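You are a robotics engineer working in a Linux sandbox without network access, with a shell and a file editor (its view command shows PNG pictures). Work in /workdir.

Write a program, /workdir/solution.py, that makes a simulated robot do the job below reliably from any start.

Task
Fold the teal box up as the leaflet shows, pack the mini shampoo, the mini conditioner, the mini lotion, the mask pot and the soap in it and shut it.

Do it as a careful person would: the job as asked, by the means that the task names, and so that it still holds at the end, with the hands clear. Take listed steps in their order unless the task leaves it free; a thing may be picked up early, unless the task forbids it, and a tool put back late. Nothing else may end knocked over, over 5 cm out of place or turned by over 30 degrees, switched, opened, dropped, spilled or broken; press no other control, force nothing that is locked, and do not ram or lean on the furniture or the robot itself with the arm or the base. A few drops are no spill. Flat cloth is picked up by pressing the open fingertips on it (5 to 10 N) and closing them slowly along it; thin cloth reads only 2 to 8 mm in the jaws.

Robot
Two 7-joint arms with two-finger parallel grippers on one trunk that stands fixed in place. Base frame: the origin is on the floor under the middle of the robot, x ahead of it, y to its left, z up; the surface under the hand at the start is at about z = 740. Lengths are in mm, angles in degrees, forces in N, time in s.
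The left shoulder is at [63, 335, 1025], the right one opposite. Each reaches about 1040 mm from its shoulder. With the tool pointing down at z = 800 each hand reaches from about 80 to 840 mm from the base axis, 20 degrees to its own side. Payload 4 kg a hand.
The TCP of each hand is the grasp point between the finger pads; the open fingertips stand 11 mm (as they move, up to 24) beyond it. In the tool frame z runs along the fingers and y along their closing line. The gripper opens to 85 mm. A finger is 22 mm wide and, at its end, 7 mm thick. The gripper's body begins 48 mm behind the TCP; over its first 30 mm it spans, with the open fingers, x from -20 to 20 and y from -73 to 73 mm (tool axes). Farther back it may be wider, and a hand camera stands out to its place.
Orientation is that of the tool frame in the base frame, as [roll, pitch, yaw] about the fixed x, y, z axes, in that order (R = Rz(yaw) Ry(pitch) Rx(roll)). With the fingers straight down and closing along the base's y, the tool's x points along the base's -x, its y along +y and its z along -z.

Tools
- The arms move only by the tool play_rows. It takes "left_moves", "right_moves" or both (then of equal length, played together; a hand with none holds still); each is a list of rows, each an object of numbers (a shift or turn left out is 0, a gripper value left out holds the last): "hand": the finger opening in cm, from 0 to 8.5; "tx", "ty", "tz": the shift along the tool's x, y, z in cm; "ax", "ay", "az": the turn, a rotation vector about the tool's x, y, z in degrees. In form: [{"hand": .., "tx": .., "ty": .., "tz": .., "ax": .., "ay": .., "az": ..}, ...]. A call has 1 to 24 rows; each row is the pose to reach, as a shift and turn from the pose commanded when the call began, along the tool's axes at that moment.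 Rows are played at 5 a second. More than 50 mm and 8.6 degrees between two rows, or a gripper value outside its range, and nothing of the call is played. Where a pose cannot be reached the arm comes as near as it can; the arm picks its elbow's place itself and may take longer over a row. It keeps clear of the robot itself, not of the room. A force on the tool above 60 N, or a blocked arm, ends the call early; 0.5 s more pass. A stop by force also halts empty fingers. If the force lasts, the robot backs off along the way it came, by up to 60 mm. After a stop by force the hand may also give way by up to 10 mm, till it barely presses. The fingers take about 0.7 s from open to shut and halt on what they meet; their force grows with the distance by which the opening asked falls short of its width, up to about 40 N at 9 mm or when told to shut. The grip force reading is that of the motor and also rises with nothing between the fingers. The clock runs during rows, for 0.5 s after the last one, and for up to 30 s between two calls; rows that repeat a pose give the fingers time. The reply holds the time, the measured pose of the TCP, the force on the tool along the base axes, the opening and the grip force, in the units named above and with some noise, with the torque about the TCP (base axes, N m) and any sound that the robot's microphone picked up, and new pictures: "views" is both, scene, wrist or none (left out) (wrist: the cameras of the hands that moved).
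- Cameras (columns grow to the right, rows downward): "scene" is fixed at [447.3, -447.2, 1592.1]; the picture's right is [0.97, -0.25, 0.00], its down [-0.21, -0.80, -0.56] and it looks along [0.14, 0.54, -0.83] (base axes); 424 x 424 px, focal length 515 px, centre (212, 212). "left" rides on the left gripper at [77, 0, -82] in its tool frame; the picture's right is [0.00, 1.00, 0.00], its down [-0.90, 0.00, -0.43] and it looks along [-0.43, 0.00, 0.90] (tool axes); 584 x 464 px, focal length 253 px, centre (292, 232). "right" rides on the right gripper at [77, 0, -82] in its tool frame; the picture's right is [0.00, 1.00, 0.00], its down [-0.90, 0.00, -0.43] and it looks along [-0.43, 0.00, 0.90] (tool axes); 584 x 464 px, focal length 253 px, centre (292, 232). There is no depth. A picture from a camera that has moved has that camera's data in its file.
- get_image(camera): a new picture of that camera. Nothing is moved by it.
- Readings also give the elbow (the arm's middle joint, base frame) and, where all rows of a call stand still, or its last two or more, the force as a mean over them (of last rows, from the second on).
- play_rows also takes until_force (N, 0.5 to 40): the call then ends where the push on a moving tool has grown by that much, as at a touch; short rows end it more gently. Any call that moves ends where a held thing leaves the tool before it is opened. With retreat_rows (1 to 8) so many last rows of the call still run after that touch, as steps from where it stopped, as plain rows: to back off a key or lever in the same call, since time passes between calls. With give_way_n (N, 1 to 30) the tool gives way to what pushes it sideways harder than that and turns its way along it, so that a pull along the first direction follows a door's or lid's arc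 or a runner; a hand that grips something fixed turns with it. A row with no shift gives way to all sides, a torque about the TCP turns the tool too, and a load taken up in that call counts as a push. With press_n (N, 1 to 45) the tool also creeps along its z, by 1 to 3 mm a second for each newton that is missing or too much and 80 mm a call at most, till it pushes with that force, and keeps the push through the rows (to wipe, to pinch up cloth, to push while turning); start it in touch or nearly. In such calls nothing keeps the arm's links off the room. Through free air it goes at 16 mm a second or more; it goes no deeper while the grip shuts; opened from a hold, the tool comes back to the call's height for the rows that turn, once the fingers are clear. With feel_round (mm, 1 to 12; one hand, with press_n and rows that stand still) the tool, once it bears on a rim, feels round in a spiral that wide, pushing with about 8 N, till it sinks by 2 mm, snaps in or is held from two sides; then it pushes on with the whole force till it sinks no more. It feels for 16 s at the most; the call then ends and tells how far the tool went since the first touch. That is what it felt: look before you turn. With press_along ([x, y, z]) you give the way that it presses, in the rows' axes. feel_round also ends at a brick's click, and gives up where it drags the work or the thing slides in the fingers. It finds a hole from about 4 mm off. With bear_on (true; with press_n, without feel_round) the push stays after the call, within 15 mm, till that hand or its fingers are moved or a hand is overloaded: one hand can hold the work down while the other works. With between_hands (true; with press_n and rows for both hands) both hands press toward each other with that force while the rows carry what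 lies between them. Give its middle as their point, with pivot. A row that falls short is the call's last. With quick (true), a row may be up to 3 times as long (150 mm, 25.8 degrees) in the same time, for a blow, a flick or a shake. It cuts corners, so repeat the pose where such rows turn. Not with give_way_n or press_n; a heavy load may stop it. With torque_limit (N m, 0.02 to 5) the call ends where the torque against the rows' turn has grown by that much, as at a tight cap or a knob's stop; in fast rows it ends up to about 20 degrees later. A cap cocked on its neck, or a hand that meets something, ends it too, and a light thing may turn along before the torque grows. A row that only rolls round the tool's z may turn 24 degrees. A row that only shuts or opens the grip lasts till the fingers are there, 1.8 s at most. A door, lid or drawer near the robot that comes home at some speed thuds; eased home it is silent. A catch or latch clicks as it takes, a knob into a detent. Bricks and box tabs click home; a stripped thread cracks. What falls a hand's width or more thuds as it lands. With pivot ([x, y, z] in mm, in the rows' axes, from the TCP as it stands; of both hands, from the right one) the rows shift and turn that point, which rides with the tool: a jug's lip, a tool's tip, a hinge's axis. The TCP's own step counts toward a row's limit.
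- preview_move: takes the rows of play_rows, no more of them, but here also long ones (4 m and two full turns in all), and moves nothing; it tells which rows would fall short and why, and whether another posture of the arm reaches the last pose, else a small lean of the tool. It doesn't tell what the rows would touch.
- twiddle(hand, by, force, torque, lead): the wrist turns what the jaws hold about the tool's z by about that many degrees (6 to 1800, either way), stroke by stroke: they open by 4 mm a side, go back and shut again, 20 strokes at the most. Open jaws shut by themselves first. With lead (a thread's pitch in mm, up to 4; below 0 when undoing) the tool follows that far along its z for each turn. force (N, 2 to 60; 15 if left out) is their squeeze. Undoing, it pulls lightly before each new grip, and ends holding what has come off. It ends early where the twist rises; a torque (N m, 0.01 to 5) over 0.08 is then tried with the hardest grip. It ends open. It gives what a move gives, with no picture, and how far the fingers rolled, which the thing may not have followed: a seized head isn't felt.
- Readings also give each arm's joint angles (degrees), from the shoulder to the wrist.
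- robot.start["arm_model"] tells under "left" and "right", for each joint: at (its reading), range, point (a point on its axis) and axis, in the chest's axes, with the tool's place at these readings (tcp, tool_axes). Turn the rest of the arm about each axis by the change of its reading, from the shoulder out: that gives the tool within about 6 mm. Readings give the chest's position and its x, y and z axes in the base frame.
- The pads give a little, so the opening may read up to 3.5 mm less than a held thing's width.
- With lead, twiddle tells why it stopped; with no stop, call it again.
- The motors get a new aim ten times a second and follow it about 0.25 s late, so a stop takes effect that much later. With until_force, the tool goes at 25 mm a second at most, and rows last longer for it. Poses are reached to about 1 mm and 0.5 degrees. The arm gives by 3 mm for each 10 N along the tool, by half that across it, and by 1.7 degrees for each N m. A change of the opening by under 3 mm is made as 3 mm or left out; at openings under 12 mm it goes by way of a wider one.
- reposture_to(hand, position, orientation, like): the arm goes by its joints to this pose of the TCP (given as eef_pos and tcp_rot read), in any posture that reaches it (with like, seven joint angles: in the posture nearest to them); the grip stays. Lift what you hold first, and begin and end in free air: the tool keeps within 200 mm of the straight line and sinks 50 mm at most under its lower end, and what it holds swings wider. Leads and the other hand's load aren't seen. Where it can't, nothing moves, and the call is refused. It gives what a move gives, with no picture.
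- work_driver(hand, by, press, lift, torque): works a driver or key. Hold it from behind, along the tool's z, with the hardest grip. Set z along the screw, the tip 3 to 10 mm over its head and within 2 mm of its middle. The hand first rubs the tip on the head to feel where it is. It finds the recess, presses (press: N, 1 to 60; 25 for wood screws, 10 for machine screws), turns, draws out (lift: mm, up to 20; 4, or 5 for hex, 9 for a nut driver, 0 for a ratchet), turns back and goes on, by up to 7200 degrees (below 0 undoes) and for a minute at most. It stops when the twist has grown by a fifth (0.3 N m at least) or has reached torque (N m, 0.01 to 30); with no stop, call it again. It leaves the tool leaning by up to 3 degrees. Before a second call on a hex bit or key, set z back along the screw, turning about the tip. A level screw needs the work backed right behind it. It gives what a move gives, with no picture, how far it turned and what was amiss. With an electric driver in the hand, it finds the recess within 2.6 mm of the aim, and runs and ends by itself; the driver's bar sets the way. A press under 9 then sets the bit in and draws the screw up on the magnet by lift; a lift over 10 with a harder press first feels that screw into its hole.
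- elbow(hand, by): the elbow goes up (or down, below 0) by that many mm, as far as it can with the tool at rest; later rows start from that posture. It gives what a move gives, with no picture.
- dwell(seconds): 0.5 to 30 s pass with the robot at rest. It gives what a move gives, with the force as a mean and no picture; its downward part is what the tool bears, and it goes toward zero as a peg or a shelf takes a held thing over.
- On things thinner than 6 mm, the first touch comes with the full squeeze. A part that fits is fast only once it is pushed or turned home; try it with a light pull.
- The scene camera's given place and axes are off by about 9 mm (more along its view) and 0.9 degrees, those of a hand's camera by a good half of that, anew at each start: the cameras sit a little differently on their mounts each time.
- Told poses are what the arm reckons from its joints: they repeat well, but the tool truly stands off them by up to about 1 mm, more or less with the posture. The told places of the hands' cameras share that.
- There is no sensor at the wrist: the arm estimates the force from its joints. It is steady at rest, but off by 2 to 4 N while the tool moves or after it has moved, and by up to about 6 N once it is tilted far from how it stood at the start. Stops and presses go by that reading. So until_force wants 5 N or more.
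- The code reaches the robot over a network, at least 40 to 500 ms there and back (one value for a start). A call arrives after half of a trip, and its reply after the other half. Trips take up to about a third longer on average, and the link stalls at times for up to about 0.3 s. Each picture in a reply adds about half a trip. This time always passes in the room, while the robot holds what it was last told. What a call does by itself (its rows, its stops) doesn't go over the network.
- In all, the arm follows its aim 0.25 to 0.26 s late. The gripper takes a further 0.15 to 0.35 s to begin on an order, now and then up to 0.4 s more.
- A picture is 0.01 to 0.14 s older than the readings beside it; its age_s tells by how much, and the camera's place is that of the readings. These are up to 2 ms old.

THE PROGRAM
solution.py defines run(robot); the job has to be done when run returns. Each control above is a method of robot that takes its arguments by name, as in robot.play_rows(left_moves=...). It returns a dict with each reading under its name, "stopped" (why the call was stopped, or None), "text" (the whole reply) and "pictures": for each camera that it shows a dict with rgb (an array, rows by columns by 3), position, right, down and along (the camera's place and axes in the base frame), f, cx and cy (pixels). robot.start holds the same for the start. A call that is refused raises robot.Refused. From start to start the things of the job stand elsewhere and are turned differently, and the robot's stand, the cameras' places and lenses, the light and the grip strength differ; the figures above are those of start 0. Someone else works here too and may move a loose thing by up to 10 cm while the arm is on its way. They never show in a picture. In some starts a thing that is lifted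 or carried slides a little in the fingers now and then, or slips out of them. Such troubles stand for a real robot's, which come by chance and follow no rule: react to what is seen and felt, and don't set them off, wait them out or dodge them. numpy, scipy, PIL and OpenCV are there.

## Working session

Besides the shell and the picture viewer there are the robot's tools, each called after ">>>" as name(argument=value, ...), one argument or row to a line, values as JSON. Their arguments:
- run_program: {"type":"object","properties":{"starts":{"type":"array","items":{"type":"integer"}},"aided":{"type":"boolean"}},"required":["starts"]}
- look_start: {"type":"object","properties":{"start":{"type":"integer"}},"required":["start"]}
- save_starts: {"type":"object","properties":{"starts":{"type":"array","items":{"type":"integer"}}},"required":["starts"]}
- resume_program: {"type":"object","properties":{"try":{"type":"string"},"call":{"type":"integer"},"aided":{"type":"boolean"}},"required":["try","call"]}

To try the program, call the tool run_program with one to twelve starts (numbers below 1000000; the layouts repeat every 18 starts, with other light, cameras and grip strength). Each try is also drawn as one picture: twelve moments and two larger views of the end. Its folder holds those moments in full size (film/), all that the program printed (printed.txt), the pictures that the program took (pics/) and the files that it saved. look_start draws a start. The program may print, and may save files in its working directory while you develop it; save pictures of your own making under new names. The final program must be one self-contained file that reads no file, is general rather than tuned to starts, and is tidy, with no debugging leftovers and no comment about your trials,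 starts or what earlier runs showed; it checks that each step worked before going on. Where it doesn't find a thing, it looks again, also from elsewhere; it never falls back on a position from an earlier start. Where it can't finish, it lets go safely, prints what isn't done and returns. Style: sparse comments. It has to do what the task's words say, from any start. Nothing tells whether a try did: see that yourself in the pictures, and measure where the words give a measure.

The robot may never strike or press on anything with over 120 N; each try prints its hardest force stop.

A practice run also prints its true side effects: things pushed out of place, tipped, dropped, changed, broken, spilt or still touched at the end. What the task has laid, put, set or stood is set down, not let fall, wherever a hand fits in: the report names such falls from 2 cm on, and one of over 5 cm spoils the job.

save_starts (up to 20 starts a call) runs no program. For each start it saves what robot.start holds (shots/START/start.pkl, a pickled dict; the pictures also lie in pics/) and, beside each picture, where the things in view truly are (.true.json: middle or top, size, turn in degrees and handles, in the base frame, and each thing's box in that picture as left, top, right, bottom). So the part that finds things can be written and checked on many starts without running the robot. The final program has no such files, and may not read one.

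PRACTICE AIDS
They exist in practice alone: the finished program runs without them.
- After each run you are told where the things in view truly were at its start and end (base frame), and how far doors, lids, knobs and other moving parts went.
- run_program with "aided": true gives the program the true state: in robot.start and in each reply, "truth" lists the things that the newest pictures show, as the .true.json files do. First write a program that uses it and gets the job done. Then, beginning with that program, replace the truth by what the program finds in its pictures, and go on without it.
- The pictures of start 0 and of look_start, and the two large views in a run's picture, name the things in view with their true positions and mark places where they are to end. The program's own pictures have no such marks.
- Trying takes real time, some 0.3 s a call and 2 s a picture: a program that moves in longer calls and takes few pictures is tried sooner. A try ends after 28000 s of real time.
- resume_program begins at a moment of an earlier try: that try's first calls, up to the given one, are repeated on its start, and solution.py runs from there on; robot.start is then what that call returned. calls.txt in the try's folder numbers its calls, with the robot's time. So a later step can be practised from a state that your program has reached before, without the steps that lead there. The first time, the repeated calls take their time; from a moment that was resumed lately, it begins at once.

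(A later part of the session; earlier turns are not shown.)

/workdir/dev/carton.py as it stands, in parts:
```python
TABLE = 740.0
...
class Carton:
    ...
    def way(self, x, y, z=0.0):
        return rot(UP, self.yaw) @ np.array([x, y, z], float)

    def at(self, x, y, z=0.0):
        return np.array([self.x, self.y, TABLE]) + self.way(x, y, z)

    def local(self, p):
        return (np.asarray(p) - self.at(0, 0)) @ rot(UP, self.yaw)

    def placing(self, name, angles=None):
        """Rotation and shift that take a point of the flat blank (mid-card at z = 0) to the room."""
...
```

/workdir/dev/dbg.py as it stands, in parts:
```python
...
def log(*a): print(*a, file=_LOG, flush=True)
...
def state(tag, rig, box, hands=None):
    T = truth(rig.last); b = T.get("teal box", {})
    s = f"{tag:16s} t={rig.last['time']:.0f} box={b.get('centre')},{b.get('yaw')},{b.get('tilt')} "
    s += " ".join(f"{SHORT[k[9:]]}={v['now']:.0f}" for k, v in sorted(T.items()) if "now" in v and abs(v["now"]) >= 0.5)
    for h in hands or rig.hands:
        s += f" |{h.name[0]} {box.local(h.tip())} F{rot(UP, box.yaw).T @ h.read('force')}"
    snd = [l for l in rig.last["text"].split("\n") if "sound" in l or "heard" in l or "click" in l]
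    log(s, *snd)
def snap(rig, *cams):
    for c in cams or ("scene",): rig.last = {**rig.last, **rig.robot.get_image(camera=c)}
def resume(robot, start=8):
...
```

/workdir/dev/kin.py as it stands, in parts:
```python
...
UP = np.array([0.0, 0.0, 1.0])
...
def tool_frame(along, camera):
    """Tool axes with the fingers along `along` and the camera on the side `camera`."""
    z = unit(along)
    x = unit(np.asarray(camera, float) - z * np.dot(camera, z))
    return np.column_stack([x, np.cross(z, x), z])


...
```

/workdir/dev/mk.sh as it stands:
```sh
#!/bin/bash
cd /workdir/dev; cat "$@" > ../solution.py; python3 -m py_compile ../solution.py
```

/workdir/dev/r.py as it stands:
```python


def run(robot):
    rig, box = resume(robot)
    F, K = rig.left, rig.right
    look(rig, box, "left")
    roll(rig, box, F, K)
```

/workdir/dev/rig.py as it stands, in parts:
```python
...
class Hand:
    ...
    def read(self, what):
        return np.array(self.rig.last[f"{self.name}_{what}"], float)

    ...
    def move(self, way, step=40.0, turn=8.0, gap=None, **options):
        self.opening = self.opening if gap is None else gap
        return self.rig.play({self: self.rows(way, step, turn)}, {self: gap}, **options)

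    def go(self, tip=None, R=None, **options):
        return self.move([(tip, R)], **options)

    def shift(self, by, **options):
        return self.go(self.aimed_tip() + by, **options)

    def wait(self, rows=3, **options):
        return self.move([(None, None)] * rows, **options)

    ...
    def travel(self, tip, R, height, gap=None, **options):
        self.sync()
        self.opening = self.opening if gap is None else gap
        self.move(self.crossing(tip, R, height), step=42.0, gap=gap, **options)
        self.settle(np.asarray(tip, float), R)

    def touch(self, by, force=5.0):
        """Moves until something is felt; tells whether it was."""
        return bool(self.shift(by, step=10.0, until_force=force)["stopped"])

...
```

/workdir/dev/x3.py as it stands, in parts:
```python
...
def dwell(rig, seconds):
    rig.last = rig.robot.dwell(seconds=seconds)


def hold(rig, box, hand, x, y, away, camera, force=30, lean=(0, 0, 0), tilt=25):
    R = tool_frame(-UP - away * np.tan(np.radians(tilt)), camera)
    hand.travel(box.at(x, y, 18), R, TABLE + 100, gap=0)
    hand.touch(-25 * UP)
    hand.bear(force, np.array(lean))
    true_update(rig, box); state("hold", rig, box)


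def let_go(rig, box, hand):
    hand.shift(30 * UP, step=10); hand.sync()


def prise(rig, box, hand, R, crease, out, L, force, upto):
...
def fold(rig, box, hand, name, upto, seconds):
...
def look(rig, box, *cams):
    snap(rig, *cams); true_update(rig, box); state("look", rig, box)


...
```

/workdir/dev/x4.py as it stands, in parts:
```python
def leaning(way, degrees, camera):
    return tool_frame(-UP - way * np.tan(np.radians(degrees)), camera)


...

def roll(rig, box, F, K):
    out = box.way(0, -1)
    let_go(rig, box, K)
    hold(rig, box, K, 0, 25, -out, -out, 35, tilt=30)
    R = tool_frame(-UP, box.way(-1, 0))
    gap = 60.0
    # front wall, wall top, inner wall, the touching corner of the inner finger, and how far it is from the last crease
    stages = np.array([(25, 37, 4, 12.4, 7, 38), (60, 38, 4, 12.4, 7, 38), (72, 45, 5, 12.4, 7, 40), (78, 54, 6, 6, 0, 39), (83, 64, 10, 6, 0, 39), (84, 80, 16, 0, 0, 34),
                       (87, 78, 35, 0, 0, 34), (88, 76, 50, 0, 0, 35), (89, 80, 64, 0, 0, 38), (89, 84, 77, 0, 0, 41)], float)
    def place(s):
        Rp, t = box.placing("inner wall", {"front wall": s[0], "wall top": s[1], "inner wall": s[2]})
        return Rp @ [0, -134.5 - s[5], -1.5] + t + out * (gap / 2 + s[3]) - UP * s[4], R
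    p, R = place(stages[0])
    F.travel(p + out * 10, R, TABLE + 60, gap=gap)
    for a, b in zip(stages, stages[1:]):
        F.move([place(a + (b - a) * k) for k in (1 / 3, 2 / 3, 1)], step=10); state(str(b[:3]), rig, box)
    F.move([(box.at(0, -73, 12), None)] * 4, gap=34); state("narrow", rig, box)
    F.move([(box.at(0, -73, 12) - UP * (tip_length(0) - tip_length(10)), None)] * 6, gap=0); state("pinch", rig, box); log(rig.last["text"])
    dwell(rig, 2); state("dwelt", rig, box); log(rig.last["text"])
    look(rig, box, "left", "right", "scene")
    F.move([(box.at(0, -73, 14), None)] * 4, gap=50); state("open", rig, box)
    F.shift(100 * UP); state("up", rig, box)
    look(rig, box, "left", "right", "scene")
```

View /workdir/start0/pics/000_scene.png

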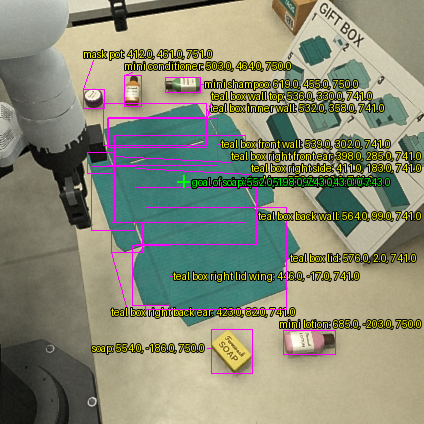

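```bash
cd /workdir/dev; python3 - <<'EOF'
s=open('x4.py').read()
i=s.index('def roll(')
s=s[:i]+'''def roll(rig, box, F, K):
    out = box.way(0, -1)
    let_go(rig, box, K)
    hold(rig, box, K, 0, 25, -out, -out, 35, tilt=30)
    def place(y, z, tilt, gap):
        t = np.radians(tilt)
        return box.at(0, y + gap / 2 * np.cos(t), z + gap / 2 * np.sin(t)), leaning(out, tilt, box.way(-1, 0))
    p, R = place(-180, 28, 50, 44)
    F.travel(p, R, TABLE + 60, gap=44)
    for s in ((-150, 30, 50, 44), (-125, 34, 50, 44), (-105, 38, 50, 44), (-95, 40, 50, 44), (-86, 40, 45, 44), (-85, 40, 37, 44), (-84, 40, 30, 44), (-83, 40, 22, 44), (-82, 40, 15, 44),
              (-80, 40, 0, 44), (-79, 29, 0, 38), (-78.5, 19, 0, 27), (-78.5, 12, 0, 18)):
        F.move([place(*s)], step=8, turn=4, gap=s[3]); state(str(s), rig, box)
    F.move([(box.at(0, -73, 11), None)] * 4, gap=0); state("pinch", rig, box); log(rig.last["text"])
    dwell(rig, 2); state("dwelt", rig, box)
    look(rig, box, "left", "right", "scene")
    F.move([(box.at(0, -73, 14), None)] * 4, gap=50); state("open", rig, box)
    F.shift(100 * UP); state("up", rig, box)
    look(rig, box, "left", "right", "scene")
'''
open('x4.py','w').write(s)
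EOF
./mk.sh kin.py rig.py carton.py dbg.py x3.py x4.py r.py
```

```text
(no output)
```

>>> resume_program(
  try="017_start8",
  call=145,
  aided=true,
)

```text
start 8: the program ran to its end; ended at 290 s after 34 calls; force stops 0; side effects: gift pack is still touched; picture: runs/024_start8/film.png
truly, at the start (base frame, mm): teal box middle [466.0, 74.0, 741.0], turned 177.0 degrees; mini shampoo middle [488.0, 313.0, 750.0], turned 100.0 degrees; teal box inside top [466.0, 72.0, 743.0], turned 177.0 degrees; mini conditioner middle [642.0, 406.0, 750.0], turned 118.0 degrees; mini lotion middle [642.0, -330.0, 750.0], turned 2.0 degrees; mask pot middle [451.0, 391.0, 751.0], turned 144.0 degrees; soap middle [347.0, -370.0, 750.0], turned -76.0 degrees; teal box left lid wing middle [587.0, -135.0, 741.0], turned to 0.0 degrees (shut 90.0, open 0.0); teal box lid middle [456.0, -125.0, 741.0], turned to 0.0 degrees (shut 90.0, open 0.0); teal box lid flap middle [451.0, -218.0, 741.0], turned to 0.0 degrees (shut 90.0, open 0.0); teal box inner wall middle [474.0, 233.0, 741.0], turned to -0.0 degrees (shut 90.0, open 0.0); teal box back wall middle [461.0, -29.0, 741.0], turned to -0.0 degrees (shut 90.0, open 0.0); teal box left back ear middle [603.0, -35.0, 741.0], turned to 0.0 degrees (shut 90.0, open 0.0); teal box wall top middle [473.0, 205.0, 741.0], turned to -0.0 degrees (shut 90.0, open 0.0); teal box front wall middle [471.0, 176.0, 741.0], turned to -0.0 degrees (shut 90.0, open 0.0); teal box right front ear middle [329.0, 183.0, 741.0], turned to -0.0 degrees (shut 90.0, open 0.0)
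truly, at the end (base frame, mm): teal box middle [460.0, 73.0, 741.0], turned 178.0 degrees; mini shampoo middle [488.0, 313.0, 750.0], turned 100.0 degrees; teal box inside top [460.0, 71.0, 743.0], turned 178.0 degrees; mini conditioner middle [642.0, 406.0, 750.0], turned 118.0 degrees; mask pot middle [451.0, 391.0, 751.0], turned 144.0 degrees; soap middle [347.0, -370.0, 750.0], turned -76.0 degrees; teal box inner wall middle [464.0, 171.0, 811.0], turned to 9.1 degrees (shut 90.0, open 0.0); teal box back wall middle [456.0, -29.0, 741.0], turned to 0.1 degrees (shut 90.0, open 0.0); teal box wall top middle [464.0, 181.0, 785.0], turned to 51.9 degrees (shut 90.0, open 0.0); teal box left back ear middle [550.0, -9.0, 771.0], turned to 78.9 degrees (shut 90.0, open 0.0); teal box right back ear middle [362.0, -2.0, 772.0], turned to 77.8 degrees (shut 90.0, open 0.0); teal box front wall middle [464.0, 166.0, 762.0], turned to 51.2 degrees (shut 90.0, open 0.0); teal box left side middle [581.0, 68.0, 767.0], turned to 80.3 degrees (shut 90.0, open 0.0); teal box right side middle [338.0, 78.0, 767.0], turned to 77.9 degrees (shut 90.0, open 0.0); teal box left front ear middle [556.0, 148.0, 772.0], turned to 79.6 degrees (shut 90.0, open 0.0); teal box right front ear middle [370.0, 156.0, 772.0], turned to 79.0 degrees (shut 90.0, open 0.0)
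truly, parts that move: teal box left lid wing turns from 90 (shut) to 0 (open) degrees: 0 at the start, 0 to 0 on the way, 0 at the end; teal box lid turns from 90 (shut) to 0 (open) degrees: 0 at the start, 0 to 0 on the way, 0 at the end; teal box lid flap turns from 90 (shut) to 0 (open) degrees: 0 at the start, 0 to 0 on the way, 0 at the end; teal box inner wall turns from 90 (shut) to 0 (open) degrees: -0 at the start, -0 to 24.3 on the way, 9.1 at the end; teal box back wall turns from 90 (shut) to 0 (open) degrees: -0 at the start, -0 to 0.1 on the way, 0.1 at the end; teal box left back ear turns from 90 (shut) to 0 (open) degrees: 0 at the start, 0 to 79 on the way, 78.9 at the end; teal box wall top turns from 90 (shut) to 0 (open) degrees: -0 at the start, -0 to 89.4 on the way, 51.9 at the end; teal box front wall turns from 90 (shut) to 0 (open) degrees: -0 at the start, -0 to 93.1 on the way, 51.2 at the end
```

```bash
cd /workdir/runs; d=$(ls | tail -1); echo $d; cut -c1-260 $d/log.txt | tail -n +2
```

```text
024_start8
resume           t=253 box=[461.0, 73.0, 741.0],178.0,0 fw=32 iw=4 lbe=79 lfe=80 ls=76 rbe=78 rfe=79 wt=36 |l [   0.1 -142.5   39.2] F[-0.3  1.7 -1. ] |r [-0.9 -1.5  8. ] F[ 1.1  7.6 40. ]
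look             t=253 box=[461.0, 73.0, 741.0],178.0,0 fw=32 iw=4 lbe=79 lfe=80 ls=76 rbe=78 rfe=79 wt=36 |l [   0.1 -142.5   39.2] F[-0.3  1.7 -1. ] |r [-0.9 -1.5  8. ] F[ 1.1  7.6 40. ]
hold             t=260 box=[460.0, 73.0, 741.0],178.0,0 fw=31 iw=4 lbe=79 lfe=79 ls=76 rbe=78 rfe=79 wt=36 |l [  -1.  -142.5   39.2] F[-0.4  1.5 -1.1] |r [-1.5 24.7  8. ] F[ 0.3  3.2 33.1]
(-150, 30, 50, 44) t=266 box=[460.0, 73.0, 741.0],178.0,0 fw=42 iw=4 lbe=79 lfe=79 ls=76 rbe=78 rfe=79 wt=42 |l [  -0.1 -135.9   46.7] F[-0.5 -2.9  0.1] |r [-1.6 24.7  8.1] F[ 0.7  3.5 34.6]
(-125, 34, 50, 44) t=267 box=[460.0, 73.0, 741.0],178.0,0 fw=55 iw=6 lbe=79 lfe=79 ls=76 rbe=78 rfe=79 wt=54 |l [  -0.6 -111.2   51.4] F[ 1.2 -4.3  0.1] |r [-1.6 24.7  8.1] F[ 0.7  3.4 34.5]
(-105, 38, 50, 44) t=268 box=[460.0, 73.0, 741.0],178.0,0 fw=70 iw=6 lbe=79 lfe=83 ls=75 rbe=78 rfe=83 wt=55 |l [  0.4 -91.1  54.7] F[ 1.1 -1.7 -1. ] |r [-1.6 24.7  8.1] F[ 0.6  3.2 34.5]
(-95, 40, 50, 44) t=269 box=[460.0, 73.0, 741.0],178.0,0 fw=76 iw=6 lbe=79 lfe=85 ls=75 rbe=78 rfe=85 wt=54 |l [  0.4 -80.9  57.5] F[ 0.6 -3.  -0.6] |r [-1.6 24.7  8.1] F[ 0.3  2.9 33.9]
(-86, 40, 45, 44) t=270 box=[460.0, 73.0, 741.0],178.0,0 fw=84 iw=7 lbe=79 lfe=95 ls=76 rbe=78 rfe=97 wt=54 |l [ -0.7 -71.   56.7] F[ 0.5 -3.1  1.8] |r [-1.6 24.7  8.1] F[ 0.6  3.3 34.3]
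(-85, 40, 37, 44) t=271 box=[460.0, 73.0, 741.0],178.0,0 fw=88 iw=8 lbe=79 lfe=103 ls=78 rbe=78 rfe=105 wt=58 |l [ -0.4 -66.9  54.6] F[-0.7 -2.8  4.7] |r [-1.6 24.7  8.1] F[ 0.4  3.1 34.3]
(-84, 40, 30, 44) t=272 box=[460.0, 73.0, 741.0],178.0,0 fw=90 iw=9 lbe=79 lfe=107 ls=80 rbe=78 rfe=110 wt=62 |l [ -0.5 -64.9  52.9] F[-1.  -1.8  4.7] |r [-1.7 24.7  8.1] F[ 0.7  3.4 34.4]
(-83, 40, 22, 44) t=273 box=[460.0, 73.0, 741.0],178.0,0 fw=93 iw=12 lbe=79 lfe=112 ls=82 rbe=78 rfe=115 wt=63 |l [ -0.6 -63.1  52.3] F[ 3.2 -3.4 10.2] |r [-1.7 24.6  8.1] F[ 0.4  3.  34.1]
(-82, 40, 15, 44) t=275 box=[460.0, 73.0, 741.0],178.0,0 fw=92 iw=14 lbe=79 lfe=113 ls=83 rbe=78 rfe=116 wt=66 |l [ -0.8 -58.6  51.8] F[ 2.   0.2 12.6] |r [-1.7 24.7  8.1] F[ 0.3  3.  34.2]
(-80, 40, 0, 44) t=277 box=[460.0, 73.0, 741.0],178.0,0 fw=91 iw=16 lbe=79 lfe=109 ls=89 rbe=78 rfe=112 wt=80 |l [ -0.8 -55.7  46.2] F[ 1.   1.4 11.2] |r [-1.7 24.6  8.1] F[ 0.3  2.9 34.3]
(-79, 29, 0, 38) t=278 box=[460.0, 73.0, 741.0],178.0,0 fw=91 iw=17 lbe=79 lfe=107 ls=92 rbe=78 rfe=107 wt=85 |l [ -1.4 -55.9  41.1] F[ 4.3  0.2 22.6] |r [-1.6 24.6  8.1] F[ 0.2  3.  34.1]
(-78.5, 19, 0, 27) t=280 box=[460.0, 73.0, 741.0],178.0,0 fw=84 iw=24 lbe=79 lfe=89 ls=90 rbe=78 rfe=96 wt=89 |l [ -1.6 -59.   25.8] F[ 0.4  6.4 10.9] |r [-1.8 24.6  8.1] F[ 0.   2.2 33.8]
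STOP stopped in row 1 (left hand): the held thing left the tool; the commanded pose is now the measured one
(-78.5, 12, 0, 18) t=282 box=[460.0, 73.0, 741.0],178.0,0 fw=81 iw=17 lbe=79 lfe=89 ls=89 rbe=78 rfe=89 wt=89 |l [ -1.  -64.1  17.8] F[0.8 1.8 3.6] |r [-1.8 24.5  8.1] F[ 0.3  2.8 33.7]
STOP stopped in row 3 (left hand): the held thing left the tool; the commanded pose is now the measured one
pinch            t=283 box=[460.0, 73.0, 741.0],178.0,0 fw=76 iw=17 lbe=79 lfe=89 ls=90 rbe=78 rfe=89 wt=89 |l [ -0.6 -73.2  13.7] F[ 1.1 -0.1  3.6] |r [-1.7 24.5  8.1] F[ 0.5  2.9 34.1]
time: 283.4
left_eef_pos: [463.1, 146.2, 777.2]
left_tcp_rot: [179.8, -0.1, -2.0]
left_force: [-1.1, 0.1, 3.6]
left_mean force: [0.21, -1.69, 4.42]
left_ft_torque: [-0.18, -0.15, -0.13]
left_finger_gap: 64.0
left_grip_force: 1.5
left_joint angles: [23.0, 39.8, -1.8, 106.7, 1.7, 33.4, -23.8]
left_elbow: [309.9, 230.1, 1348.2]
right_eef_pos: [460.2, 36.4, 768.2]
right_tcp_rot: [-179.1, 31.0, -91.5]
right_force: [-0.6, -2.9, 34.1]
right_mean force: [-0.51, -2.98, 34.42]
right_still pressing with: 35
right_ft_torque: [-0.08, 0.3, 0.0]
right_finger_gap: 0.0
right_grip_force: 10.2
right_joint angles: [19.6, 47.3, -12.1, 107.2, -61.5, 20.2, -61.0]
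right_elbow: [353.2, -232.0, 1310.9]
left joints allow a turn about the tool's z of: [260.0, -210.0]
chest position: [-0.6, -0.2, 1024.8]
chest axes: [[1.0, 0.0, 0.0006], [0.0, 1.0, 0.0001], [-0.0006, -0.0001, 1.0]]
stopped in row 3 (left hand): the held thing left the tool; the commanded pose is now the measured one
dwelt            t=286 box=[460.0, 73.0, 741.0],178.0,0 fw=76 iw=17 lbe=79 lfe=89 ls=90 rbe=78 rfe=89 wt=89 |l [ -0.8 -73.2  13.2] F[1.7 0.8 3.9] |r [-1.7 24.5  8.1] F[ 0.3  2.9 34.2]
look             t=286 box=[460.0, 73.0, 741.0],178.0,0 fw=76 iw=17 lbe=79 lfe=89 ls=90 rbe=78 rfe=89 rs=90 wt=89 |l [ -0.8 -73.2  13.2] F[1.7 0.8 3.9] |r [-1.7 24.5  8.1] F[ 0.3  2.9 34.2]
open             t=288 box=[460.0, 73.0, 741.0],178.0,0 fw=76 iw=17 lbe=79 lfe=89 ls=90 rbe=78 rfe=89 rs=90 wt=89 |l [ -0.8 -73.6  13.8] F[ 0.3 -0.1  4.3] |r [-1.7 24.5  8.1] F[ 0.3  2.8 34.2]
up               t=290 box=[460.0, 73.0, 741.0],178.0,0 fw=51 iw=9 lbe=79 lfe=80 ls=80 rbe=78 rfe=79 rs=78 wt=52 |l [  0.5 -73.8 111.6] F[ 0.7 -0.6 -0.5] |r [-1.7 24.4  8.1] F[ 0.5  2.9 34.3]
look             t=290 box=[460.0, 73.0, 741.0],178.0,0 fw=51 iw=9 lbe=79 lfe=80 ls=80 rbe=78 rfe=79 rs=78 wt=52 |l [  0.5 -73.8 111.6] F[ 0.7 -0.6 -0.5] |r [-1.7 24.4  8.1] F[ 0.5  2.9 34.3]
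```

```bash
cd /workdir/runs/024_start8; ls pics; tail -22 calls.txt | cut -c1-200; python3 -c "
import cv2,glob,numpy as np
f=sorted(glob.glob('pics/*left.png'))[-2]; g=sorted(glob.glob('pics/*right.png'))[-2]
cv2.imwrite('/tmp/v.png',np.hstack([cv2.imread(f),cv2.imread(g)]))"
```

```text
181_left.json
181_left.png
182_right.json
182_right.png
183_scene.json
183_scene.png
184_left.json
184_left.png
208_left.json
208_left.png
209_right.json
209_right.png
210_scene.json
210_scene.png
213_left.json
213_left.png
214_right.json
214_right.png
215_scene.json
215_scene.png
158 267.0 s play_rows
159 268.2 s play_rows
160 269.2 s play_rows
161 270.2 s play_rows
162 271.3 s play_rows
163 272.3 s play_rows
164 273.3 s play_rows
165 275.1 s play_rows
166 277.0 s play_rows
167 278.5 s play_rows
168 280.0 s play_rows
169 281.6 s play_rows
170 283.4 s play_rows
171 286.0 s dwell
172 286.1 s get_image
173 286.3 s get_image
174 286.4 s get_image
175 287.9 s play_rows
176 289.6 s play_rows
177 289.7 s get_image
178 289.9 s get_image
179 290.1 s get_image
```

View /tmp/v.png

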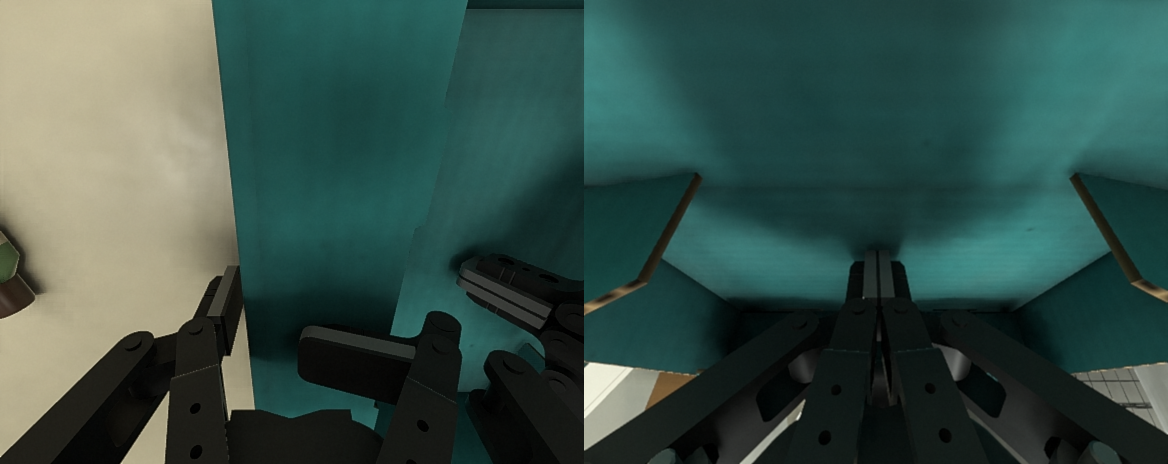

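```bash
cd /workdir/dev; python3 - <<'EOF'
s=open('x4.py').read()
i=s.index('def roll(')
s=s[:i]+'''def roll(rig, box, F, K):
    out = box.way(0, -1)
    let_go(rig, box, K)
    hold(rig, box, K, 0, 25, -out, -out, 35, tilt=30)
    def place(fw, wt, iw, d, tilt, gap):
        Rp, t = box.placing("inner wall", {"front wall": fw, "wall top": wt, "inner wall": iw})
        R = leaning(out, tilt, box.way(-1, 0))
        across = out * np.cos(np.radians(tilt)) - UP * np.sin(np.radians(tilt))
        back = 6.0 * np.clip((180 - fw - wt - iw - tilt) / 10, 0, 1)
        p = Rp @ [0, -134.5 - d, -1.5] + t + across * (gap / 2 + back)
        log("   outer tip", box.local(p + across * gap / 2), "wall at", -78 - 40 / np.tan(np.radians(fw)))
        return p, R
    stages = ((25, 37, 4, 39, 48, 48), (45, 38, 4, 39, 48, 48), (60, 42, 4, 39, 48, 48), (68, 48, 5, 39, 48, 48), (72, 56, 7, 39, 48, 48), (74, 66, 10, 39, 44, 48), (75, 72, 12, 39, 37, 48), (76, 78, 14, 39, 30, 48), (78, 81, 19, 39, 22, 48),
              (80, 82, 24, 39, 16, 45), (83, 81, 33, 39, 8, 45), (85, 80, 42, 39, 0, 41), (87, 80, 52, 39, 0, 35), (88, 82, 62, 40, 0, 28), (89, 84, 72, 41, 0, 20))
    p, R = place(*stages[0])
    F.travel(p + out * 10, R, TABLE + 60, gap=48)
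    for s in stages[1:]:
        F.move([place(*s)], step=8, turn=4, gap=s[5]); state(str(s), rig, box); log("   gap", F.read("finger_gap"), F.read("grip_force"))
    F.move([(box.at(0, -73, 11), None)] * 4, gap=0); state("pinch", rig, box); log(rig.last["text"])
    dwell(rig, 2); state("dwelt", rig, box)
    look(rig, box, "left", "right", "scene")
    F.move([(box.at(0, -73, 14), None)] * 4, gap=50); state("open", rig, box)
    F.shift(100 * UP); state("up", rig, box)
    look(rig, box, "left", "right", "scene")
'''
open('x4.py','w').write(s)
EOF
./mk.sh kin.py rig.py carton.py dbg.py x3.py x4.py r.py
```

```text
(no output)
```

>>> resume_program(
  try="017_start8",
  call=145,
  aided=true,
)

```text
start 8: the program ran to its end; ended at 290 s after 35 calls; force stops 0; side effects: gift pack is still touched; picture: runs/025_start8/film.png
truly, at the start (base frame, mm): teal box middle [466.0, 74.0, 741.0], turned 177.0 degrees; mini shampoo middle [488.0, 313.0, 750.0], turned 100.0 degrees; teal box inside top [466.0, 72.0, 743.0], turned 177.0 degrees; mini conditioner middle [642.0, 406.0, 750.0], turned 118.0 degrees; mini lotion middle [642.0, -330.0, 750.0], turned 2.0 degrees; mask pot middle [451.0, 391.0, 751.0], turned 144.0 degrees; soap middle [347.0, -370.0, 750.0], turned -76.0 degrees; teal box left lid wing middle [587.0, -135.0, 741.0], turned to 0.0 degrees (shut 90.0, open 0.0); teal box lid middle [456.0, -125.0, 741.0], turned to 0.0 degrees (shut 90.0, open 0.0); teal box lid flap middle [451.0, -218.0, 741.0], turned to 0.0 degrees (shut 90.0, open 0.0); teal box inner wall middle [474.0, 233.0, 741.0], turned to -0.0 degrees (shut 90.0, open 0.0); teal box back wall middle [461.0, -29.0, 741.0], turned to -0.0 degrees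 (shut 90.0, open 0.0); teal box left back ear middle [603.0, -35.0, 741.0], turned to 0.0 degrees (shut 90.0, open 0.0); teal box wall top middle [473.0, 205.0, 741.0], turned to -0.0 degrees (shut 90.0, open 0.0); teal box front wall middle [471.0, 176.0, 741.0], turned to -0.0 degrees (shut 90.0, open 0.0); teal box right front ear middle [329.0, 183.0, 741.0], turned to -0.0 degrees (shut 90.0, open 0.0)
truly, at the end (base frame, mm): teal box middle [460.0, 73.0, 741.0], turned 178.0 degrees; mini shampoo middle [488.0, 313.0, 750.0], turned 100.0 degrees; teal box inside top [460.0, 71.0, 743.0], turned 178.0 degrees; mini conditioner middle [642.0, 406.0, 750.0], turned 118.0 degrees; mask pot middle [451.0, 391.0, 751.0], turned 144.0 degrees; soap middle [347.0, -370.0, 750.0], turned -76.0 degrees; teal box back wall middle [456.0, -29.0, 741.0], turned to 0.1 degrees (shut 90.0, open 0.0); teal box wall top middle [463.0, 146.0, 794.0], turned to 71.0 degrees (shut 90.0, open 0.0); teal box left back ear middle [546.0, -9.0, 768.0], turned to 78.9 degrees (shut 90.0, open 0.0); teal box right back ear middle [368.0, -3.0, 768.0], turned to 77.8 degrees (shut 90.0, open 0.0); teal box inner wall middle [463.0, 143.0, 770.0], turned to 107.8 degrees (shut 90.0, open 0.0); teal box front wall middle [463.0, 149.0, 767.0], turned to 89.8 degrees (shut 90.0, open 0.0); teal box left side middle [577.0, 68.0, 767.0], turned to 88.4 degrees (shut 90.0, open 0.0); teal box right side middle [343.0, 78.0, 767.0], turned to 88.4 degrees (shut 90.0, open 0.0); teal box right front ear middle [375.0, 150.0, 768.0], turned to 89.6 degrees (shut 90.0, open 0.0); teal box left front ear middle [551.0, 143.0, 768.0], turned to 89.6 degrees (shut 90.0, open 0.0)
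truly, parts that move: teal box left lid wing turns from 90 (shut) to 0 (open) degrees: 0 at the start, 0 to 0 on the way, 0 at the end; teal box lid turns from 90 (shut) to 0 (open) degrees: 0 at the start, 0 to 0 on the way, 0 at the end; teal box lid flap turns from 90 (shut) to 0 (open) degrees: 0 at the start, 0 to 0 on the way, 0 at the end; teal box inner wall turns from 90 (shut) to 0 (open) degrees: -0 at the start, -0 to 109.8 on the way, 107.8 at the end; teal box back wall turns from 90 (shut) to 0 (open) degrees: -0 at the start, -0 to 0.2 on the way, 0.1 at the end; teal box left back ear turns from 90 (shut) to 0 (open) degrees: 0 at the start, 0 to 79 on the way, 78.9 at the end; teal box wall top turns from 90 (shut) to 0 (open) degrees: -0 at the start, -0 to 86.1 on the way, 71 at the end; teal box front wall turns from 90 (shut) to 0 (open) degrees: -0 at the start, -0 to 90.9 on the way, 89.8 at the end
```

```bash
cd /workdir/runs; d=$(ls | tail -1); echo $d; cut -c1-230 $d/log.txt | tail -n +4 | grep -v "^right_\|^chest" | sed 's/lbe=79 //; s/rbe=78 //; s/|r .*//'
```

```text
025_start8
hold             t=260 box=[460.0, 73.0, 741.0],178.0,0 fw=32 iw=4 lfe=79 ls=76 rfe=79 wt=36 |l [  -0.8 -142.5   39.3] F[-0.9  1.4 -1.2] 
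   outer tip [  -0.  -179.5   24. ] wall at -163.78027682038234
   outer tip [  -0.  -153.2   43.2] wall at -118.0
(45, 38, 4, 39, 48, 48) t=266 box=[460.0, 73.0, 741.0],178.0,0 fw=44 iw=4 lfe=79 ls=76 rfe=79 wt=40 |l [  -0.1 -137.2   61.6] F[ 0.  -0.9 -0.8] 
   gap 48.0 0.0
   outer tip [  -0.  -127.5   50.3] wall at -101.09401076758503
(60, 42, 4, 39, 48, 48) t=268 box=[460.0, 73.0, 741.0],178.0,0 fw=57 iw=5 lfe=79 ls=76 rfe=79 wt=46 |l [   0.2 -112.1   68.7] F[ 2.2 -2.  -1.6] 
   gap 48.0 0.1
   outer tip [  -0.  -110.    49.2] wall at -94.16104903340627
(68, 48, 5, 39, 48, 48) t=269 box=[460.0, 73.0, 741.0],178.0,0 fw=64 iw=6 lfe=81 ls=76 rfe=80 wt=53 |l [  0.2 -94.1  67.3] F[ 2.5 -3.1 -1.2] 
   gap 48.0 0.0
   outer tip [ -0.  -93.7  48.5] wall at -90.99678784931626
(72, 56, 7, 39, 48, 48) t=270 box=[460.0, 73.0, 741.0],178.0,0 fw=73 iw=6 lfe=84 ls=75 rfe=84 wt=55 |l [ -0.1 -77.7  66.7] F[ 0.7 -4.1 -1.8] 
   gap 48.0 0.0
   outer tip [  0.  -86.9  42.5] wall at -89.46981543035231
(74, 66, 10, 39, 44, 48) t=271 box=[460.0, 73.0, 741.0],178.0,0 fw=76 iw=9 lfe=87 ls=76 rfe=89 wt=60 |l [  0.1 -70.2  61.2] F[-0.5 -5.3  4.4] 
   gap 49.1 2.1
   outer tip [ -0.  -86.5  41.1] wall at -88.7179676972449
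(75, 72, 12, 39, 37, 48) t=272 box=[460.0, 73.0, 741.0],178.0,0 fw=79 iw=11 lfe=94 ls=77 rfe=96 wt=65 |l [  0.3 -66.2  57.4] F[-1.4 -3.6  6.5] 
   gap 49.1 2.4
   outer tip [ -0.  -86.5  39.7] wall at -87.97312011372722
(76, 78, 14, 39, 30, 48) t=273 box=[460.0, 73.0, 741.0],178.0,0 fw=80 iw=12 lfe=99 ls=79 rfe=102 wt=69 |l [  0.  -64.4  54.7] F[-0.  -1.7  7.3] 
   gap 49.6 2.5
   outer tip [ -0.  -86.4  38.9] wall at -86.50226246680089
(78, 81, 19, 39, 22, 48) t=274 box=[460.0, 73.0, 741.0],178.0,0 fw=84 iw=14 lfe=105 ls=82 rfe=108 wt=72 |l [ -0.2 -61.8  52.3] F[1.  0.4 8.2] 
   gap 50.0 4.1
   outer tip [ -0.  -83.2  39. ] wall at -85.0530792283386
(80, 82, 24, 39, 16, 45) t=275 box=[460.0, 73.0, 741.0],178.0,0 fw=86 iw=15 lfe=109 ls=85 rfe=113 wt=76 |l [ -0.3 -58.6  50.1] F[1.  0.6 8.6] 
   gap 47.2 3.9
   outer tip [  0. -83.  38.] wall at -82.91138243611618
(83, 81, 33, 39, 8, 45) t=276 box=[460.0, 73.0, 741.0],178.0,0 fw=87 iw=15 lfe=107 ls=91 rfe=112 wt=86 |l [ -0.8 -58.2  44.9] F[0.5 2.3 7.6] 
   gap 46.3 3.4
   outer tip [ -0.  -80.   37.9] wall at -81.49954654103696
(85, 80, 42, 39, 0, 41) t=278 box=[460.0, 73.0, 741.0],178.0,0 fw=87 iw=18 lfe=107 ls=91 rfe=112 wt=85 |l [ -0.7 -58.2  46.6] F[ 4.4 -2.  16.4] 
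   gap 45.2 11.9
   outer tip [  0.  -76.3  30.8] wall at -80.09631117132166
(87, 80, 52, 39, 0, 35) t=279 box=[460.0, 73.0, 741.0],178.0,0 fw=87 iw=19 lfe=107 ls=91 rfe=111 wt=84 |l [ -0.7 -58.1  45.9] F[ 7.7 -3.8 28.6] 
   gap 44.8 19.9
   outer tip [  0.  -73.8  23.3] wall at -79.39683077966991
(88, 82, 62, 40, 0, 28) t=280 box=[460.0, 73.0, 741.0],178.0,0 fw=87 iw=22 lfe=107 ls=91 rfe=111 wt=83 |l [ -0.6 -58.   44.5] F[10.8 -5.9 41.9] 
   gap 44.8 19.4
   outer tip [ -0. -72.  17.] wall at -78.69820259712871
(89, 84, 72, 41, 0, 20) t=282 box=[460.0, 73.0, 741.0],178.0,0 fw=91 iw=69 lfe=96 ls=86 rfe=109 wt=48 |l [ -0.8 -57.3  37.1] F[ 9.5 -1.8 37.9] 
   gap 40.7 18.0
pinch            t=283 box=[460.0, 73.0, 741.0],178.0,0 fw=91 iw=91 lfe=95 ls=86 rfe=103 wt=37 |l [ -0.9 -60.1  32.1] F[ 9.5 10.8 38.6] 
time: 283.4
left_eef_pos: [462.8, 134.0, 795.6]
left_tcp_rot: [177.6, -0.5, -2.6]
left_force: [-9.9, -10.5, 38.6]
left_mean force: [-9.85, -10.82, 39.79]
left_ft_torque: [-0.8, 0.24, -0.2]
left_finger_gap: 36.0
left_grip_force: 15.0
left_joint angles: [21.9, 37.7, -3.5, 106.3, 0.0, 34.7, -22.0]
left_elbow: [301.1, 239.1, 1358.0]
left joints allow a turn about the tool's z of: [260.0, -210.0]
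dwelt            t=286 box=[460.0, 73.0, 741.0],178.0,0 fw=90 iw=109 lfe=90 ls=88 rfe=90 wt=69 |l [  0.5 -73.5  10.9] F[ 2.8 -2.1 -0.5] 
look             t=286 box=[460.0, 73.0, 741.0],178.0,0 fw=90 iw=110 lfe=90 ls=88 rfe=90 rs=88 wt=70 |l [  0.5 -73.5  10.9] F[ 2.8 -2.1 -0.5] 
open             t=289 box=[460.0, 73.0, 741.0],178.0,0 fw=90 iw=108 lfe=90 ls=88 rfe=90 rs=88 wt=71 |l [  0.  -73.   14.4] F[ 1.3 -0.9 -1.4] 
up               t=290 box=[460.0, 73.0, 741.0],178.0,0 fw=90 iw=108 lfe=90 ls=88 rfe=90 rs=88 wt=71 |l [  0.4 -73.2 114.2] F[ 0.9 -1.3 -1.6] 
look             t=290 box=[460.0, 73.0, 741.0],178.0,0 fw=90 iw=108 lfe=90 ls=88 rfe=90 rs=88 wt=71 |l [  0.4 -73.2 114.2] F[ 0.9 -1.3 -1.6] 
```

```bash
cd /workdir/runs; grep -i -n "click\|sound\|heard" 025_start8/log.txt | cut -c1-400; grep -n "dwelt" 025_start8/log.txt; cat 025_start8/printed.txt | head; cd 025_start8; python3 -c "
import cv2,glob,numpy as np
f=sorted(glob.glob('pics/*left.png'))[-1]; g=sorted(glob.glob('pics/*scene.png'))[-1]
a=cv2.imread(f); b=cv2.resize(cv2.imread(g),(464,464))
cv2.imwrite('/tmp/v.png',np.hstack([a,b]))"
```

```text
72:dwelt            t=286 box=[460.0, 73.0, 741.0],178.0,0 fw=90 iw=109 lbe=79 lfe=90 ls=88 rbe=78 rfe=90 wt=69 |l [  0.5 -73.5  10.9] F[ 2.8 -2.1 -0.5] |r [-2.  24.3  8.1] F[-0.6  2.2 35.5]
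```

View /tmp/v.png

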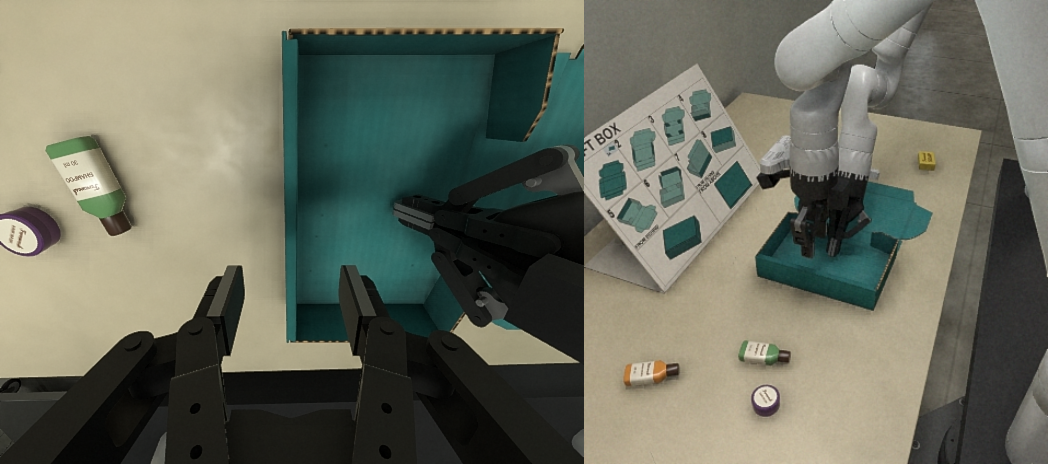

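```bash
cd /workdir/dev; tail -12 ../runs/025_start8/calls.txt; python3 - <<'EOF'
s=open('dbg.py').read()
s=s.replace('''snd = [l for l in rig.last["text"].split("\\n") if "sound" in l or "heard" in l or "click" in l]''','''snd = [l for l in rig.last["text"].split("\\n") if not l.startswith(("left_", "right_", "time", "chest", "left joints", "right joints"))]
    snd += [f"{k}={v}" for k, v in rig.last.items() if not k.startswith(("left", "right", "time", "chest", "text", "pictures", "truth", "stopped", "arm_model"))]''')
open('dbg.py','w').write(s)
EOF
cat > r.py <<'EOF'


def run(robot):
    rig, box = resume(robot)
    F, K = rig.left, rig.right
    log(rig.last["text"])
    R = F.aim[1]
    F.go(box.at(0, -73, 70), gap=0)
    F.touch(-30 * UP); state("touch", rig, box)
    for f in (10, 20, 30, 42):
        F.wait(6, press_n=f); state("press %d" % f, rig, box)
    F.shift(30 * UP); state("up", rig, box)
    F.move([(box.at(64, -73, 80), None)] * 3, gap=40)
    F.go(box.at(64, -73, 10)); state("down", rig, box)
    F.wait(6, gap=0); state("pinch", rig, box); log(F.read("finger_gap"), F.read("grip_force"))
    dwell(rig, 2); state("dwelt", rig, box)
    F.wait(4, gap=40); state("open", rig, box)
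    F.go(box.at(64, -73, 80)); state("up", rig, box)
    let_go(rig, box, K)
    K.go(box.at(0, 150, 120))
    F.travel(box.at(50, -10, 30), tool_frame(-UP + box.way(0, -0.5), box.way(0, 1)), TABLE + 90, gap=85)
    look(rig, box, "left")
EOF
./mk.sh kin.py rig.py carton.py dbg.py x3.py x4.py r.py
```

```text
169 279.9 s play_rows
170 281.5 s play_rows
171 283.4 s play_rows
172 286.1 s dwell
173 286.2 s get_image
174 286.3 s get_image
175 286.5 s get_image
176 288.6 s play_rows
177 289.8 s play_rows
178 289.9 s get_image
179 290.1 s get_image
180 290.2 s get_image
```

>>> resume_program(
  try="025_start8",
  call=177,
  aided=true,
)

```text
start 8: the program ran to its end; ended at 322 s after 21 calls; force stops 0; side effects: none; picture: runs/026_start8/film.png
truly, at the start (base frame, mm): teal box middle [466.0, 74.0, 741.0], turned 177.0 degrees; mini shampoo middle [488.0, 313.0, 750.0], turned 100.0 degrees; teal box inside top [466.0, 72.0, 743.0], turned 177.0 degrees; mini conditioner middle [642.0, 406.0, 750.0], turned 118.0 degrees; mini lotion middle [642.0, -330.0, 750.0], turned 2.0 degrees; mask pot middle [451.0, 391.0, 751.0], turned 144.0 degrees; soap middle [347.0, -370.0, 750.0], turned -76.0 degrees; teal box left lid wing middle [587.0, -135.0, 741.0], turned to 0.0 degrees (shut 90.0, open 0.0); teal box lid middle [456.0, -125.0, 741.0], turned to 0.0 degrees (shut 90.0, open 0.0); teal box lid flap middle [451.0, -218.0, 741.0], turned to 0.0 degrees (shut 90.0, open 0.0); teal box inner wall middle [474.0, 233.0, 741.0], turned to -0.0 degrees (shut 90.0, open 0.0); teal box back wall middle [461.0, -29.0, 741.0], turned to -0.0 degrees (shut 90.0, open 0.0); teal box left back ear middle [603.0, -35.0, 741.0], turned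 to 0.0 degrees (shut 90.0, open 0.0); teal box wall top middle [473.0, 205.0, 741.0], turned to -0.0 degrees (shut 90.0, open 0.0); teal box front wall middle [471.0, 176.0, 741.0], turned to -0.0 degrees (shut 90.0, open 0.0); teal box right front ear middle [329.0, 183.0, 741.0], turned to -0.0 degrees (shut 90.0, open 0.0)
truly, at the end (base frame, mm): teal box middle [458.0, 70.0, 741.0], turned 178.0 degrees; mini shampoo middle [488.0, 313.0, 750.0], turned 100.0 degrees; teal box inside top [458.0, 69.0, 743.0], turned 178.0 degrees; mini conditioner middle [642.0, 406.0, 750.0], turned 118.0 degrees; mini lotion middle [642.0, -330.0, 750.0], turned 2.0 degrees; mask pot middle [451.0, 391.0, 751.0], turned 144.0 degrees; soap middle [347.0, -370.0, 750.0], turned -76.0 degrees; teal box right side middle [342.0, 75.0, 767.0], turned to 89.3 degrees (shut 90.0, open 0.0); teal box inner wall middle [461.0, 140.0, 768.0], turned to 90.1 degrees (shut 90.0, open 0.0); teal box wall top middle [461.0, 144.0, 793.0], turned to 89.1 degrees (shut 90.0, open 0.0); teal box front wall middle [461.0, 147.0, 767.0], turned to 89.4 degrees (shut 90.0, open 0.0); teal box right back ear middle [366.0, -5.0, 767.0], turned to 77.7 degrees (shut 90.0, open 0.0); teal box back wall middle [454.0, -32.0, 741.0], turned to 0.0 degrees (shut 90.0, open 0.0); teal box lid middle [450.0, -129.0, 741.0], turned to -0.0 degrees (shut 90.0, open 0.0); teal box left front ear middle [549.0, 140.0, 767.0], turned to 89.6 degrees (shut 90.0, open 0.0); teal box left back ear middle [544.0, -12.0, 767.0], turned to 78.9 degrees (shut 90.0, open 0.0)
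truly, parts that move: teal box left lid wing turns from 90 (shut) to 0 (open) degrees: 0 at the start, 0 to 0 on the way, 0 at the end; teal box lid turns from 90 (shut) to 0 (open) degrees: 0 at the start, 0 to 0 on the way, -0 at the end; teal box lid flap turns from 90 (shut) to 0 (open) degrees: 0 at the start, 0 to 0 on the way, 0 at the end; teal box inner wall turns from 90 (shut) to 0 (open) degrees: -0 at the start, -0 to 109.8 on the way, 90.1 at the end; teal box back wall turns from 90 (shut) to 0 (open) degrees: -0 at the start, -0 to 0.2 on the way, 0 at the end; teal box left back ear turns from 90 (shut) to 0 (open) degrees: 0 at the start, 0 to 79 on the way, 78.9 at the end; teal box wall top turns from 90 (shut) to 0 (open) degrees: -0 at the start, -0 to 90.3 on the way, 89.1 at the end; teal box front wall turns from 90 (shut) to 0 (open) degrees: -0 at the start, -0 to 90.9 on the way, 89.4 at the end
```

```bash
cd /workdir/runs; d=$(ls | tail -1); echo $d; cut -c1-330 $d/log.txt | grep -v "^right_\|^chest\|^left_" | sed 's/lbe=79 //; s/rbe=78 //; s/|r [^]]*][^]]*]//'
```

```text
026_start8
['stopped', 'text', 'time', 'left_eef_pos', 'left_tcp_rot', 'left_force', 'left_ft_torque', 'left_finger_gap', 'left_grip_force', 'left_joint angles', 'left_elbow', 'right_eef_pos', 'right_tcp_rot', 'right_force', 'right_still pressing with', 'right_ft_torque', 'right_finger_gap', 'right_grip_force', 'right_joint angles', 'right
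resume           t=291 box=[460.0, 73.0, 741.0],178.0,0 fw=90 iw=108 lfe=90 ls=88 rfe=90 rs=88 wt=71 |l [  0.2 -73.3 114.3] F[ 0.7 -1.2 -1.5]  taken taken=
taken
touch            t=294 box=[460.0, 73.0, 741.0],178.0,0 fw=90 iw=104 lfe=90 ls=89 rfe=90 rs=88 wt=75 |l [ -0.2 -72.1  55.6] F[ 0.   2.7 -0.1]  stopped in row 3 (left hand): the force on the tool changed by as much as was asked; the commanded pose now lies on the row's line, as f
press 10         t=296 box=[460.0, 73.0, 741.0],178.0,0 fw=90 iw=99 lfe=90 ls=89 rfe=90 rs=89 wt=80 |l [ -0.4 -72.   54.7] F[ 1.9  1.6 10. ] 
press 20         t=298 box=[460.0, 73.0, 741.0],178.0,0 fw=90 iw=98 lfe=91 ls=89 rfe=91 rs=89 wt=80 |l [ -0.3 -71.2  54.3] F[ 5.3  1.8 20.1]  heard: click, click heard=click, click
press 30         t=300 box=[460.0, 73.0, 741.0],178.0,0 fw=90 iw=95 lfe=91 ls=89 rfe=91 rs=89 wt=84 |l [ -0.4 -71.1  53.8] F[ 7.8  0.8 29.5] 
press 42         t=302 box=[460.0, 73.0, 741.0],178.0,0 fw=90 iw=89 lfe=90 ls=89 rfe=90 rs=89 wt=90 |l [ -0.5 -70.6  53.3] F[10.9 -0.9 41.9] 
up               t=302 box=[460.0, 73.0, 741.0],178.0,0 fw=89 iw=89 lfe=90 ls=89 rfe=90 rs=89 wt=90 |l [  0.2 -72.2  62.7] F[ 0.6  2.  -1. ] 
down             t=305 box=[460.0, 73.0, 741.0],178.0,0 fw=89 iw=89 lfe=90 ls=89 rfe=90 rs=89 wt=90 |l [ 64.3 -70.5   0.2] F[ 4.8  3.8 25.6] 
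pinch            t=308 box=[460.0, 73.0, 741.0],178.0,0 fw=89 iw=89 lfe=90 ls=89 rfe=90 rs=89 wt=90 |l [ 63.9 -69.2   2.6] F[ 7.1  2.7 32.5] 
18.8 19.5
dwelt            t=310 box=[460.0, 73.0, 741.0],178.0,0 fw=89 iw=89 lfe=90 ls=89 rfe=90 rs=89 wt=90 |l [ 63.8 -69.4   2.6] F[ 6.8  2.3 33.3] 
open             t=313 box=[460.0, 73.0, 741.0],178.0,0 fw=89 iw=90 lfe=90 ls=89 rfe=90 rs=89 wt=89 |l [ 64.1 -74.2   5.2] F[ 0.2  0.9 -0.2] 
up               t=314 box=[460.0, 73.0, 741.0],178.0,0 fw=89 iw=90 lfe=90 ls=89 rfe=90 rs=89 wt=89 |l [ 64.8 -74.1  59.6] F[ 1.7 -0.1 -1. ] 
look             t=321 box=[458.0, 70.0, 741.0],178.0,0 fw=89 iw=90 lfe=90 rfe=90 rs=89 wt=89 |l [ 48.6 -13.   29.5] F[-1.1 -0.6 -1.1]  taken taken=
```

```bash
cd /workdir/dev; tail -3 ../runs/026_start8/calls.txt; sed -i 's/"text", "pictures", "truth", "stopped", "arm_model"))\]/"text", "pictures", "truth", "stopped", "arm_model", "taken", "heard"))]/; s/"left joints", "right joints"))\]/"left joints", "right joints", "taken", "stopped"))]/' dbg.py
cat > x5.py <<'EOF'


def wings(rig, box, F, K):
    back = box.way(0, 1)
    K.travel(box.at(0, 330, 150), K.aim[1], TABLE + 120)
    for name, s in (("right lid wing", 1), ("left lid wing", -1)):
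        out = box.way(s, 0)
        hold(rig, box, F, -s * 60, 203, -back, -back, 35, lean=out * 4, tilt=30)
        R = tool_frame(-UP, back)
        prise(rig, box, K, R, box.at(s * 112.3, 203), out, 41.7, 16, 50)
        look(rig, box, "right")
        fold(rig, box, K, name, 170, 4)
        K.travel(box.at(0, 330, 150), R, TABLE + 100)
        let_go(rig, box, F)
    hold(rig, box, F, 0, 160, -back, -back, 45, lean=back * 5, tilt=30)
    R = tool_frame(-UP, box.way(-1, 0))
    prise(rig, box, K, R, box.at(0, 270.6), back, 43.4, 24, 50)
    look(rig, box, "right")
    fold(rig, box, K, "lid flap", 175, 8)
    K.shift(80 * UP)
    let_go(rig, box, F)
    look(rig, box, "left", "right", "scene")
EOF
cat > r.py <<'EOF'


def run(robot):
    rig, box = resume(robot)
    F, K = rig.left, rig.right
    F.shift(80 * UP)
    wings(rig, box, F, K)
EOF
cat > show.sh <<'EOF'
#!/bin/bash
cd /workdir/runs; d=$(ls | tail -1); echo $d; cut -c1-300 $d/log.txt | grep -v "^right_\|^chest\|^left_\|^\['" | sed "${1:-s/xxxx//}"; tail -2 $d/calls.txt
EOF
chmod +x show.sh
./mk.sh kin.py rig.py carton.py dbg.py x3.py x4.py x5.py r.py
```

```text
196 317.6 s play_rows
197 321.4 s play_rows
198 321.5 s get_image
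```

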